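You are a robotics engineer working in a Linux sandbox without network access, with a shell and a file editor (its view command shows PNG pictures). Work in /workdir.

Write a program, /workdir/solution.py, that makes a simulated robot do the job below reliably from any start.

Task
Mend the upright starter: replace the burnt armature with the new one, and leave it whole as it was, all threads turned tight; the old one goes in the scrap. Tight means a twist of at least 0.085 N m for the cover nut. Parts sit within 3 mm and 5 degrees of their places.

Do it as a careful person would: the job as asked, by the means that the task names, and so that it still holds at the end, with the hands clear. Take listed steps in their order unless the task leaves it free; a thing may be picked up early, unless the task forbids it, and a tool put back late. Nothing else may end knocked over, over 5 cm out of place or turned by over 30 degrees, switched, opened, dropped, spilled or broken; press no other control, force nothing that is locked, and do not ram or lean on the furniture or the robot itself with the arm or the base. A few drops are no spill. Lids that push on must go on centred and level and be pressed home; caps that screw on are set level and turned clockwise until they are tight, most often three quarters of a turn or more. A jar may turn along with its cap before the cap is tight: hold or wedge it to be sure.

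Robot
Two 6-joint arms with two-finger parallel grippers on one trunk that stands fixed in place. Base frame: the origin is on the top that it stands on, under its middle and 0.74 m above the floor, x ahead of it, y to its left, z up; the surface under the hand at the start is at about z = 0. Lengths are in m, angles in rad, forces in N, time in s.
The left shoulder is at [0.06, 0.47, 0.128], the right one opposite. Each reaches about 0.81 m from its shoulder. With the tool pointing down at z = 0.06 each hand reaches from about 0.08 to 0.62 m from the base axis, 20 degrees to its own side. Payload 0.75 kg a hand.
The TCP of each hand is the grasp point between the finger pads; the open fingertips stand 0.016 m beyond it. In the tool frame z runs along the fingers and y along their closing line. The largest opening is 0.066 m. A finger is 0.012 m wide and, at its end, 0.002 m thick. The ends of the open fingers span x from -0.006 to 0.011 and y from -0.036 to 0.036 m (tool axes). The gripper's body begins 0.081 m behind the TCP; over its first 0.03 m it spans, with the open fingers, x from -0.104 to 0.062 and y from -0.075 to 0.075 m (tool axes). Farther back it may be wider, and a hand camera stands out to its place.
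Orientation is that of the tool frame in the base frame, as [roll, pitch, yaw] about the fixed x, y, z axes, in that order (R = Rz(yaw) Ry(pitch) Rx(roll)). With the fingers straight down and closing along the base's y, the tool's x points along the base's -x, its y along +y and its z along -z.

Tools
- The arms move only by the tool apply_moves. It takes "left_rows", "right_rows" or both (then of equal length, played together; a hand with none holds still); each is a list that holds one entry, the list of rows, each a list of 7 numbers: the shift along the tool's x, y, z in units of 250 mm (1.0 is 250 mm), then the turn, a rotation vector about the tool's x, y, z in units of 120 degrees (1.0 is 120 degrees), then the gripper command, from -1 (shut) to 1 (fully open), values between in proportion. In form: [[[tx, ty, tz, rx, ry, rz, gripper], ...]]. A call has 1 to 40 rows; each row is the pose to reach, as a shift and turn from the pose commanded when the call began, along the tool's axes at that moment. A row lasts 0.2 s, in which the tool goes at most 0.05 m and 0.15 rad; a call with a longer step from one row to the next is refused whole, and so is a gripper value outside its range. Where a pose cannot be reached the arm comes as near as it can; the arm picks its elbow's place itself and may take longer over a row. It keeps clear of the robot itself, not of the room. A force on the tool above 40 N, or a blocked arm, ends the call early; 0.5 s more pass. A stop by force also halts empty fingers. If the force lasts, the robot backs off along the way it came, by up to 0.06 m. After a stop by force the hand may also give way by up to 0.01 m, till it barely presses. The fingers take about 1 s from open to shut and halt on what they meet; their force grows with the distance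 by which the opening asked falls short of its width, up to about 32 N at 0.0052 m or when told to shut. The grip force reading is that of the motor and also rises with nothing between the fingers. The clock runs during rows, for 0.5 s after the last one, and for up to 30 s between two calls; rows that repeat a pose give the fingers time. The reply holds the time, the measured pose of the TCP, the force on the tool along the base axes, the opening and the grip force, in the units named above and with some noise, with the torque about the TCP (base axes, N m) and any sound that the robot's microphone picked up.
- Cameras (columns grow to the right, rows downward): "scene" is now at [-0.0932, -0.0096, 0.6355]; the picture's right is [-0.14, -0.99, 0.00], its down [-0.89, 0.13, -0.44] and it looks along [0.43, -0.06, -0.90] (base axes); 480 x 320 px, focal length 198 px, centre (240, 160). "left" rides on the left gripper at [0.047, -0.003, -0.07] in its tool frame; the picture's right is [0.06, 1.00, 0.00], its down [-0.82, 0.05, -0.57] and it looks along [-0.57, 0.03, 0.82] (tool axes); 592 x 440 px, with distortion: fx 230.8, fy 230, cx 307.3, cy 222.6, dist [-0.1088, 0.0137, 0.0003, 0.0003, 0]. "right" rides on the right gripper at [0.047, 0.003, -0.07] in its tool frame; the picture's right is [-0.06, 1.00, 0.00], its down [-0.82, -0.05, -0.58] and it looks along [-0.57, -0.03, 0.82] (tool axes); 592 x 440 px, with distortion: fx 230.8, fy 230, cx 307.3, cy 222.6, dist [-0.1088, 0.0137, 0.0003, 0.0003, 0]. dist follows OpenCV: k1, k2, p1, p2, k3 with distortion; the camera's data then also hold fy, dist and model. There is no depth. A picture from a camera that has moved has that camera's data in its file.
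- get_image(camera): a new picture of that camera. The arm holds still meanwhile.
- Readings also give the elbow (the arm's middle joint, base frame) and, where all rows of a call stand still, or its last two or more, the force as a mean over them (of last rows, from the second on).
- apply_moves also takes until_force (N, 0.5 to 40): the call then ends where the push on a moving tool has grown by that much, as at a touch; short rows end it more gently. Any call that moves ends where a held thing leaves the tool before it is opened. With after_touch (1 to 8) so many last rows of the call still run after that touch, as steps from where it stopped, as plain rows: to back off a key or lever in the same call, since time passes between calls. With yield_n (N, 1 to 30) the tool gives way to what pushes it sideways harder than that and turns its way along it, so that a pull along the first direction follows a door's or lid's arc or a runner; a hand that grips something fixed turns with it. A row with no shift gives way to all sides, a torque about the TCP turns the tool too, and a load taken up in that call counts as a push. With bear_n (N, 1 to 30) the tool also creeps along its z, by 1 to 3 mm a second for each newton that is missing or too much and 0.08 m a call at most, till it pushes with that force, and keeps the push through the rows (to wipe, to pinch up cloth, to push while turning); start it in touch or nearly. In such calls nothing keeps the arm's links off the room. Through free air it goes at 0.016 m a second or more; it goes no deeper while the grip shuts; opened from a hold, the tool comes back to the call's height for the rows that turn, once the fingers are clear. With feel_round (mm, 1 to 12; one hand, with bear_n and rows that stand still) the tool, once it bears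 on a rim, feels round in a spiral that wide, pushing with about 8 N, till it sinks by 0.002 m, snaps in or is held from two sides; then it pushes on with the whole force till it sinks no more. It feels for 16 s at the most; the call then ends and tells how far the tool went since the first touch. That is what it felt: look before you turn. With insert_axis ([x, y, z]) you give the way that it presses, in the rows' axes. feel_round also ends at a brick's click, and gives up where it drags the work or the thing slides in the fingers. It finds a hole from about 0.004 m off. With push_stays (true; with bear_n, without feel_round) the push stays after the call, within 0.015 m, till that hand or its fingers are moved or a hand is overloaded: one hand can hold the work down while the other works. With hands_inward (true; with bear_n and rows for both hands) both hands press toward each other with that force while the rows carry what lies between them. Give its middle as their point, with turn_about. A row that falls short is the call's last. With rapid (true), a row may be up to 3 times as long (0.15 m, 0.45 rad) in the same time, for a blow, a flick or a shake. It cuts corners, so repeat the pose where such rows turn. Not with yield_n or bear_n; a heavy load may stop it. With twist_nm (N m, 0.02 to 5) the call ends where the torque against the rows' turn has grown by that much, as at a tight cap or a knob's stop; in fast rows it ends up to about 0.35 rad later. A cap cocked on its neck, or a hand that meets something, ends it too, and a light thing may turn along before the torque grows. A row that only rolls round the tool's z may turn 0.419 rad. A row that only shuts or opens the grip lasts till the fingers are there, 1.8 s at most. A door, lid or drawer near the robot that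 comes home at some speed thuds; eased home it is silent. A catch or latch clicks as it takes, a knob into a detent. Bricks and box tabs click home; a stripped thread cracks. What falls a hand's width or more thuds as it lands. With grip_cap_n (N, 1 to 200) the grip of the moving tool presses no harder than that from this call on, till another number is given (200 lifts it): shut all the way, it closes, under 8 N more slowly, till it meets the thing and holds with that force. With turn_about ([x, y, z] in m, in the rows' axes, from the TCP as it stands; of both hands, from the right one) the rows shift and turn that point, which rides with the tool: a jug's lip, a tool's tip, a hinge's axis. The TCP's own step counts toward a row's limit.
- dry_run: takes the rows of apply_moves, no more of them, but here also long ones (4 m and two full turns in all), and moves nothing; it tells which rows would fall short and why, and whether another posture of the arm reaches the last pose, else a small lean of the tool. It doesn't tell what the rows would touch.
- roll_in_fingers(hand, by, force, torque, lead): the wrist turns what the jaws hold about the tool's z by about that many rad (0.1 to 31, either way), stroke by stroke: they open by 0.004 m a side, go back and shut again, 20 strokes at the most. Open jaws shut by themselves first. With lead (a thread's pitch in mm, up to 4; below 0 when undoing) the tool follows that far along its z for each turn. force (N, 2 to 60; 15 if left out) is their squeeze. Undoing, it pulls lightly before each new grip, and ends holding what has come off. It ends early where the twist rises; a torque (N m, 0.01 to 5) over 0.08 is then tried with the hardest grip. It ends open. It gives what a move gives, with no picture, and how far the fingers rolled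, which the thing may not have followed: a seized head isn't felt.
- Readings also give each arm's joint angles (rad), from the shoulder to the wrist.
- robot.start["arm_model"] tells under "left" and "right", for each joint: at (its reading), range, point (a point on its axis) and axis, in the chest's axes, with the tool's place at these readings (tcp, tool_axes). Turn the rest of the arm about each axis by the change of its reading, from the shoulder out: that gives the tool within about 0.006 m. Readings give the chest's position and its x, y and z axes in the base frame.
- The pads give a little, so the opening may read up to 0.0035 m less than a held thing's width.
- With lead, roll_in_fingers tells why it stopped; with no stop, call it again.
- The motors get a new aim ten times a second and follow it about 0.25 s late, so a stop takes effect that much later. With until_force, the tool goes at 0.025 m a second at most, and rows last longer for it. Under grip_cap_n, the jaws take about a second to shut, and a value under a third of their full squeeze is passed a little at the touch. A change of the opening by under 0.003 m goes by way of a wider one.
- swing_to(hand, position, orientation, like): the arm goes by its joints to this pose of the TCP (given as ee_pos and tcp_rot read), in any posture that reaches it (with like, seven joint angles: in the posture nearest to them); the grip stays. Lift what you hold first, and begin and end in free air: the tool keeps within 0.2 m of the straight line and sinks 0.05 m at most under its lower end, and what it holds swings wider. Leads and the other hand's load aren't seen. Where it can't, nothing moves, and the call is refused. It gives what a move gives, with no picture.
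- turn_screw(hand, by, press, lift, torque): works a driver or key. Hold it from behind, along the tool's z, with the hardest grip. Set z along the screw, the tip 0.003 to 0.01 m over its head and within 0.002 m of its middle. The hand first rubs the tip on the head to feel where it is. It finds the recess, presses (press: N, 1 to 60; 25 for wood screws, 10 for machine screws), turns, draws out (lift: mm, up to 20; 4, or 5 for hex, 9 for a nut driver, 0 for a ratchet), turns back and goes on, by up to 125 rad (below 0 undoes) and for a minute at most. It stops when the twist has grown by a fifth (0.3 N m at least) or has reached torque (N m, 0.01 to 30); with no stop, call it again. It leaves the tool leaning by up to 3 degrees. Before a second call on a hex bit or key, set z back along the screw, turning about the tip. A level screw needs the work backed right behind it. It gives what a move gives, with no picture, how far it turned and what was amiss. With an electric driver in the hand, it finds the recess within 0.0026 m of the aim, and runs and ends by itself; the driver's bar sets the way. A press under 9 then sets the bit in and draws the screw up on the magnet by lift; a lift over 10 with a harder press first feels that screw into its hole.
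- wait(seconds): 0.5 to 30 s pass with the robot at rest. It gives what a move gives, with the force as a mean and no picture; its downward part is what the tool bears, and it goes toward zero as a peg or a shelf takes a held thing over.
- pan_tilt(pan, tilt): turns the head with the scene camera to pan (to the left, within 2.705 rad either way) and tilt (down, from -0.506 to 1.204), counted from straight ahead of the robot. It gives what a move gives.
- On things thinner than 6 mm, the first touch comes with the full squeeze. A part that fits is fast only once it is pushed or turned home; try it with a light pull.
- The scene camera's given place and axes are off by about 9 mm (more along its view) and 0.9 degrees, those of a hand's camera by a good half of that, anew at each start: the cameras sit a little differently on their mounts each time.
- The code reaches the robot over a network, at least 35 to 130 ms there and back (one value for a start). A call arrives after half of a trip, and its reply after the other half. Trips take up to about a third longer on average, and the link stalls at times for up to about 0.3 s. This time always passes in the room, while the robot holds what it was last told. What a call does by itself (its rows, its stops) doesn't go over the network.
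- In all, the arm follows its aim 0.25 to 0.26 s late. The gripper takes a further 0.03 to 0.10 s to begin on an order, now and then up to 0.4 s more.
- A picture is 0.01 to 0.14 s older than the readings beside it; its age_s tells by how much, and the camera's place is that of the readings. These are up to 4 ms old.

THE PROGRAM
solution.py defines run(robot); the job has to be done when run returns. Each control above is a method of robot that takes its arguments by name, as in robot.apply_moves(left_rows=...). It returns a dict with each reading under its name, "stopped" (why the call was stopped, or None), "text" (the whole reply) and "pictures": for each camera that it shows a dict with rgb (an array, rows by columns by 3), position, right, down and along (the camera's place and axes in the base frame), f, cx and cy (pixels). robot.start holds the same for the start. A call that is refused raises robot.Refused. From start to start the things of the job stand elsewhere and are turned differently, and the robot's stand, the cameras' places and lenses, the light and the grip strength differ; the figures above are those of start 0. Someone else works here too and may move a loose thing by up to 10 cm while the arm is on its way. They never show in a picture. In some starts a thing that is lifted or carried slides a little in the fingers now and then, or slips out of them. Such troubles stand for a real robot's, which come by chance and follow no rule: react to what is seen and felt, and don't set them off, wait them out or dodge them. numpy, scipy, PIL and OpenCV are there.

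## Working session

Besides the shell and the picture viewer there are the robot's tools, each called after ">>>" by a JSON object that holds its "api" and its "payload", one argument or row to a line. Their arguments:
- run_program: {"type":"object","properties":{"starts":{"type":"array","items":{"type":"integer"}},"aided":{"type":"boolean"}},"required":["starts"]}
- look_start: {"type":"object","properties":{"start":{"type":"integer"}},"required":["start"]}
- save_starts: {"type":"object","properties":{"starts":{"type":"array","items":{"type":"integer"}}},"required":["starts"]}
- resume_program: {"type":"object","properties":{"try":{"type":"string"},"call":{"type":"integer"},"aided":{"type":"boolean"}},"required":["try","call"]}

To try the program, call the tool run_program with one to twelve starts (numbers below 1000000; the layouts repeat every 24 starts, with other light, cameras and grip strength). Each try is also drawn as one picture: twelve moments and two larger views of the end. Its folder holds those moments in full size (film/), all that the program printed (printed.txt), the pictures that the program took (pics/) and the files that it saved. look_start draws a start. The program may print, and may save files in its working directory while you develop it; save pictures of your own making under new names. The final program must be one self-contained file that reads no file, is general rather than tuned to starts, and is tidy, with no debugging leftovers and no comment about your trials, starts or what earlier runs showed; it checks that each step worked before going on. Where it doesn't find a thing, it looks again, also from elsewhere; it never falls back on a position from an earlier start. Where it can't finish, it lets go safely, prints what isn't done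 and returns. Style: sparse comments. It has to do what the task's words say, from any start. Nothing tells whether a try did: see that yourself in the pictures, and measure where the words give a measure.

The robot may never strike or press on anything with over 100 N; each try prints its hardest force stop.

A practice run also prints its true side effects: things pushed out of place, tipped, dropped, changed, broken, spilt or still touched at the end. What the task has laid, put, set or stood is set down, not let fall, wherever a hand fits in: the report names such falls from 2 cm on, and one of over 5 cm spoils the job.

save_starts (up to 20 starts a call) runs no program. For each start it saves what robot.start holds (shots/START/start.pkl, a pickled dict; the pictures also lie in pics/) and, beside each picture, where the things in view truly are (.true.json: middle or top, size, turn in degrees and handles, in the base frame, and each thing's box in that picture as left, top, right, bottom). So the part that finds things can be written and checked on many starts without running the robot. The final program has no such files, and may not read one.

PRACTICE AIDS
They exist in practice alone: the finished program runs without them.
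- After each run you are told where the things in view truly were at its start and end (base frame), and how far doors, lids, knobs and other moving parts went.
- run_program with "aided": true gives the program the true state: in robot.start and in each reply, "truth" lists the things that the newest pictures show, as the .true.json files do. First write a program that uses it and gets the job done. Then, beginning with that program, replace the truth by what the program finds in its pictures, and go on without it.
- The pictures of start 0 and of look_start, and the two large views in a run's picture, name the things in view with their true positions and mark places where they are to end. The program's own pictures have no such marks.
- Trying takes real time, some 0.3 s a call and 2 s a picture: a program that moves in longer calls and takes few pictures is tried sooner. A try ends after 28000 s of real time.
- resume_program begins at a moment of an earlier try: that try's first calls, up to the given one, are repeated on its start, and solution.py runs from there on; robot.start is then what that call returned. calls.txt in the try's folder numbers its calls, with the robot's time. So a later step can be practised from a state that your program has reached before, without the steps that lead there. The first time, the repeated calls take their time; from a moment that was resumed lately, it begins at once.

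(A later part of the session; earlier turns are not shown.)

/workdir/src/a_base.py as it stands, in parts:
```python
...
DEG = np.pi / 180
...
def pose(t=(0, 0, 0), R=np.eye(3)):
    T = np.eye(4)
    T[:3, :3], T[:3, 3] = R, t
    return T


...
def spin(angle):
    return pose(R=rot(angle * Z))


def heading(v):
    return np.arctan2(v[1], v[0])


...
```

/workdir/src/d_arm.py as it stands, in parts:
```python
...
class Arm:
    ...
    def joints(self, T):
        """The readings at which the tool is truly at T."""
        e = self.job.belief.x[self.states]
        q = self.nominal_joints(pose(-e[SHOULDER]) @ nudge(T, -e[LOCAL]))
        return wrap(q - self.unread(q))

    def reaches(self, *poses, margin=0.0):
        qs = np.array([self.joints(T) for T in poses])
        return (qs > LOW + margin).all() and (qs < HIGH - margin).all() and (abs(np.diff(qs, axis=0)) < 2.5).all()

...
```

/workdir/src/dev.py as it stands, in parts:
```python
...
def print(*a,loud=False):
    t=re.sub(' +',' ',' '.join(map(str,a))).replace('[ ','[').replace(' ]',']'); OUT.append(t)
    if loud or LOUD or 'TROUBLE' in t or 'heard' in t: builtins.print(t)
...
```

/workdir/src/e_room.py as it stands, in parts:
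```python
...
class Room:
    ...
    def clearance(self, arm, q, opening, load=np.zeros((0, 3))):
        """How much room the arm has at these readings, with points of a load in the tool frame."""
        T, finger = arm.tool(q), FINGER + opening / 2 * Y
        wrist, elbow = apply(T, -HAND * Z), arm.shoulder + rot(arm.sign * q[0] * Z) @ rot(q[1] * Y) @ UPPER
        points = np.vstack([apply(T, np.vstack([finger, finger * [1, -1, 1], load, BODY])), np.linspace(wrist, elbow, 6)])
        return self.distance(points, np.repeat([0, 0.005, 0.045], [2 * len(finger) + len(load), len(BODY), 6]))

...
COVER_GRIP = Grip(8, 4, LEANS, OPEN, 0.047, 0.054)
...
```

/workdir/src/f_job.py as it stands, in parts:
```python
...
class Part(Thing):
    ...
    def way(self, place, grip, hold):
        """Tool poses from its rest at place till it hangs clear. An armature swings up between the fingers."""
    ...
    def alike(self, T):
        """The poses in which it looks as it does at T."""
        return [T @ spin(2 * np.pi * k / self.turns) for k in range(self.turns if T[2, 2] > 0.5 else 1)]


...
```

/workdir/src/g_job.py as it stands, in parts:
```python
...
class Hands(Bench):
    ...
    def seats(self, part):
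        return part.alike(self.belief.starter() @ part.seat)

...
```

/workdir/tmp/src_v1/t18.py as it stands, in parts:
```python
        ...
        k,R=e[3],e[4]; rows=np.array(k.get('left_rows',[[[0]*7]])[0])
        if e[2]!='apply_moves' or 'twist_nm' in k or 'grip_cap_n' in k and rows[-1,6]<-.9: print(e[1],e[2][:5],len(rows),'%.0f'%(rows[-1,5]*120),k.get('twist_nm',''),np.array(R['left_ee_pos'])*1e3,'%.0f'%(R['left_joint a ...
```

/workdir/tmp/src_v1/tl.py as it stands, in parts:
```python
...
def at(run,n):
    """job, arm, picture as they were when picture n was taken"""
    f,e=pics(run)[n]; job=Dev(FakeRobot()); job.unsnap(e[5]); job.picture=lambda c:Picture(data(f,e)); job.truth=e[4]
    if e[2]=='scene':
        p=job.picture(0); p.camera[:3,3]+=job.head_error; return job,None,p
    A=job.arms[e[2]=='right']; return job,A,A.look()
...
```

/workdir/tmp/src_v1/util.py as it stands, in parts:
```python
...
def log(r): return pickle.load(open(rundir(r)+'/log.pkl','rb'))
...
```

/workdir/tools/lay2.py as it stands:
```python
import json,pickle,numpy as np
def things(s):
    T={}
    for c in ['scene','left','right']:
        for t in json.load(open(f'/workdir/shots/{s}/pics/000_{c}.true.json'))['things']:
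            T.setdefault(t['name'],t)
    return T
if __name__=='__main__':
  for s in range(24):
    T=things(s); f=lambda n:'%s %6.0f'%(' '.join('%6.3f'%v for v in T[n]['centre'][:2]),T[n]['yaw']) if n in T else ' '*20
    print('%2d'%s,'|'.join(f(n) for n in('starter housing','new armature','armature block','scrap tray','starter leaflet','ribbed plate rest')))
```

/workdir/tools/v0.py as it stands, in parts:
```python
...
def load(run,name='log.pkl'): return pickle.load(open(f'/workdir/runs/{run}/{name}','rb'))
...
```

View /workdir/tmp/a.png

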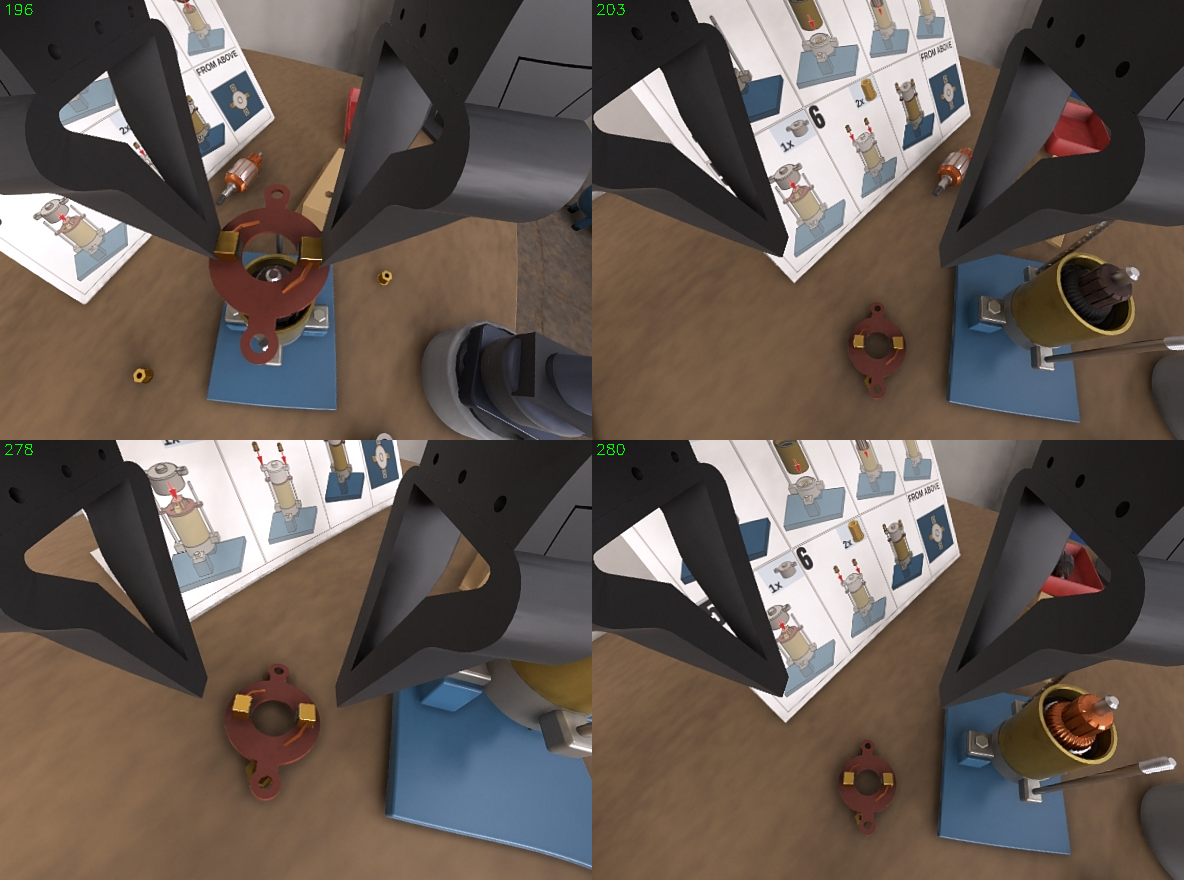

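```bash
cd /workdir/src; cat > t24.py <<'E'
from tl import *
for r,n in (('020_start10',197),('020_start4',352),('020_start16',260)):
    L=[e for e in log(r) if e[0]=='call' and n-3<=e[1]<=n]
    for e in L[-2:]:
        k=[k for k in e[3] if 'rows' in k]; s=k[0][:-5] if k else 'left'
        print(r,e[1],e[2],len(e[3][k[0]][0]) if k else '',e[4]['t'],e[4][s+'_ee_pos'],e[4][s+'_opening'])
    print(L[-1][4]['text'][-260:].replace('\n',' | '))
job,A,pic=at('020_start16',390); part=job.cover; part.pose=pose((.4,.047,0))@spin(121*DEG)
room=job.room(part); print('leaf',job.leaflet.pose[:2,3],heading(job.leaflet.pose[:3,0])/DEG)
for arm in job.arms:
  for i,h in enumerate(COVER_GRIP.holds[:6]):
    f=lambda T:[(arm.reaches(*part.way(T,COVER_GRIP,h),margin=.01),round(1e3*min(room.clearance(arm,arm.joints(U),.066) for U in part.way(T,COVER_GRIP,h)),1))]
    print(arm.side,i,[f(T) for T in part.alike(part.pose)],[f(T) for T in job.seats(part)])
print([(t.name,t.pose[:3,3].round(3)) for t in job.things if t.pose is not None])
E
python t24.py
```

```text
020_start10 195 apply_moves 15 438.0 [0.1995, 0.0496, 0.1897] 0.0416
020_start10 197 apply_moves 20 443.0 [0.3015, 0.1481, 0.121] 0.0
's z of: [3.142, -2.793] | chest position: [0.0001, 0.0, 0.128] | chest axes: [[1.0, 0.0, 0.0], [0.0, 1.0, 0.0], [0.0, 0.0, 1.0]] | head pan, tilt: [-0.099, 1.03] | stopped in row 14 (left hand): the held thing left the tool; the commanded pose is now the measured one
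020_start4 350 apply_moves 11 740.3 [0.1623, 0.0729, 0.055] 0.0512
020_start4 352 apply_moves 20 743.3 [0.2929, -0.0044, 0.1933] 0.0
s z of: [0.524, -5.411] | chest position: [0.0, 0.0003, 0.128] | chest axes: [[1.0, 0.0, 0.0], [0.0, 1.0, 0.0], [0.0, 0.0, 1.0]] | head pan, tilt: [-0.099, 1.031] | stopped in row 9 (right hand): the held thing left the tool; the commanded pose is now the measured one
020_start16 259 apply_moves 2 568.4 [0.3707, -0.0584, 0.0271] 0.0218
020_start16 260 apply_moves 24 573.0 [0.3789, -0.0999, 0.0942] 0.0
f: [0.698, -5.411] | chest position: [0.0001, 0.0001, 0.1279] | chest axes: [[1.0, 0.0, 0.0], [0.0, 1.0, 0.0], [0.0, 0.0, 1.0]] | head pan, tilt: [-0.099, 1.031] | stopped in row 21 (right hand): the held thing left the tool; the commanded pose is now the measured one
leaf [0.49 0.03] -6.067341610025463
left 0 [[(np.True_, np.float64(-5.0))], [(np.True_, np.float64(-3.8))]] [[(np.True_, np.float64(5.5))], [(np.True_, np.float64(5.5))]]
left 1 [[(np.True_, np.float64(-3.8))], [(np.True_, np.float64(-5.0))]] [[(np.True_, np.float64(5.5))], [(np.True_, np.float64(5.5))]]
left 2 [[(np.True_, np.float64(-5.5))], [(np.True_, np.float64(-3.2))]] [[(np.True_, np.float64(5.5))], [(np.True_, np.float64(5.5))]]
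left 3 [[(np.True_, np.float64(-4.2))], [(np.True_, np.float64(-4.5))]] [[(np.True_, np.float64(5.5))], [(np.True_, np.float64(5.5))]]
left 4 [[(np.True_, np.float64(-4.5))], [(np.True_, np.float64(-4.2))]] [[(np.True_, np.float64(5.5))], [(np.True_, np.float64(5.5))]]
left 5 [[(np.True_, np.float64(-3.2))], [(np.True_, np.float64(-5.5))]] [[(np.True_, np.float64(5.5))], [(np.True_, np.float64(5.5))]]
right 0 [[(np.False_, np.float64(0.5))], [(np.False_, np.float64(0.9))]] [[(np.True_, np.float64(5.5))], [(np.True_, np.float64(5.5))]]
right 1 [[(np.False_, np.float64(0.9))], [(np.False_, np.float64(0.5))]] [[(np.True_, np.float64(5.5))], [(np.True_, np.float64(5.5))]]
right 2 [[(np.False_, np.float64(-1.3))], [(np.False_, np.float64(-0.5))]] [[(np.True_, np.float64(5.5))], [(np.False_, np.float64(5.5))]]
right 3 [[(np.False_, np.float64(-0.9))], [(np.False_, np.float64(0.1))]] [[(np.True_, np.float64(5.5))], [(np.False_, np.float64(5.5))]]
right 4 [[(np.False_, np.float64(0.1))], [(np.False_, np.float64(-0.9))]] [[(np.False_, np.float64(5.5))], [(np.True_, np.float64(5.5))]]
right 5 [[(np.False_, np.float64(-0.5))], [(np.False_, np.float64(-1.3))]] [[(np.False_, np.float64(5.5))], [(np.True_, np.float64(5.5))]]
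[('burnt armature', array([0.27, -0.42, 0.02])), ('end cover', array([0.4 , 0.05, 0.])), ('cover nut', array([0.36, 0.04, -0.])), ('cover nut', array([0.08, 0.1 , -0.])), ('block', array([0.22, -0.19, 0.])), ('scrap tray', array([0.28, -0.36, 0.])), ('leaflet', array([0.49, 0.03, 0.]))]
```

```bash
cd /workdir; for s in 1 3 4 7 8 11 12 13 17; do echo -n "$s: "; sed -n '/MARK tighten/,$p' runs/020_start$s/out.txt | grep -E "turned|round|TROUBLE" | awk '/round/{printf " |";next} {printf " %d",$NF*10000+.5}'; echo; done; cd src; python - <<'E'
from util import *
for d in sorted(glob.glob('/workdir/runs/020*')):
    L=pickle.load(open(d+'/log.pkl','rb')); on=False; o=[]; ff=0
    for e in L:
        if e[0]=='mark' and e[2].startswith('tighten'): on=True
        if e[0]=='call': ff=max(ff,e[4]['left_finger_force'],e[4]['right_finger_force'])
        if on and e[0]=='pic' and e[4]:
            t=sorted((t['centre'][1],t['yaw']) for t in e[4] if 'nut' in t['name'] and 'centre' in t)
            if len(t)==2 and (not o or o[-1]!=[x[1] for x in t]): o.append([x[1] for x in t])
            tilt=[t['tilt'] for t in e[4] if 'end cover' in t['name'] and 'centre' in t] or tilt
    if o: print(d[-7:],ff,[tuple(int(v) for v in (np.array(a)-b+3)%360-3) for a,b in zip(o,o[1:])],tilt)
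E
```

```text
1:  | 102 102 102 102 102 102 102 102 102 102 102 102 102 102 102 102 102 102 102 102 102 102 102 102 102 102 102 102 102 102 102 102 102 102 102 102 105 112 | 102 102 102 102 102 105 105 112 | 116 109 102 109 | 105 109 116
3:  | 101 101 101 101 101 101 101 105 105 105 109 115 | 105 105 105 105 105 105 105 105 112 | 109
4:  | 102 102 102 102 102 102 102 102 103 104 107 113 | 102 101 101 101 101 101 101 101 101 101 101 102 102 103 109 | 106 112
7:  | 104 104 104 104 104 104 104 104 104 104 108 112 | 104 104 104 104 104 104 104 104 112 | 104 112
8:  | 102 102 102 102 102 102 102 105 112 | 102 102 102 102 102 102 105 109 | 109
11:  | 102 102 102 102 102 102 102 102 102 102 102 102 105 109 | 102 102 102 102 102 105 105 109 | 116 109 102 105 116 | 102 105 112
12:  | 103 103 103 103 103 103 103 103 103 103 110 | 103 103 103 103 103 103 103 103 103 103 103 103 103 103 103 103 103 103 103 103 103 103 103 103 103 103 110 | 110
13:  | 104 104 104 104 104 104 104 110 | 104 104 104 104 104 104 104 110 | 115 112 104 108 115 | 104 106 113
17:  | 103 103 103 103 103 103 103 103 103 105 111 | 103 103 103 103 103 103 103 103 103 105 111 | 111
_start1 24.8 [(0, 21), (67, 0), (2, 0)] [0]
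start11 33.9 [(0, 143), (61, 0), (1, 0)] [0]
start12 33.8 [(0, 109), (247, -1)] [0]
start13 20.8 [(0, 83), (62, 0), (2, 0)] [0]
start17 28.7 [(0, 96), (95, 0)] [0]
_start3 21.9 [(0, 92), (77, 0)] [0]
_start4 27.6 [(0, 115), (129, 0)] [0]
_start7 25.8 [(104, 0), (0, 66)] [0]
_start8 26.7 [(0, 78), (69, 0), (0, 1)] [0]
```

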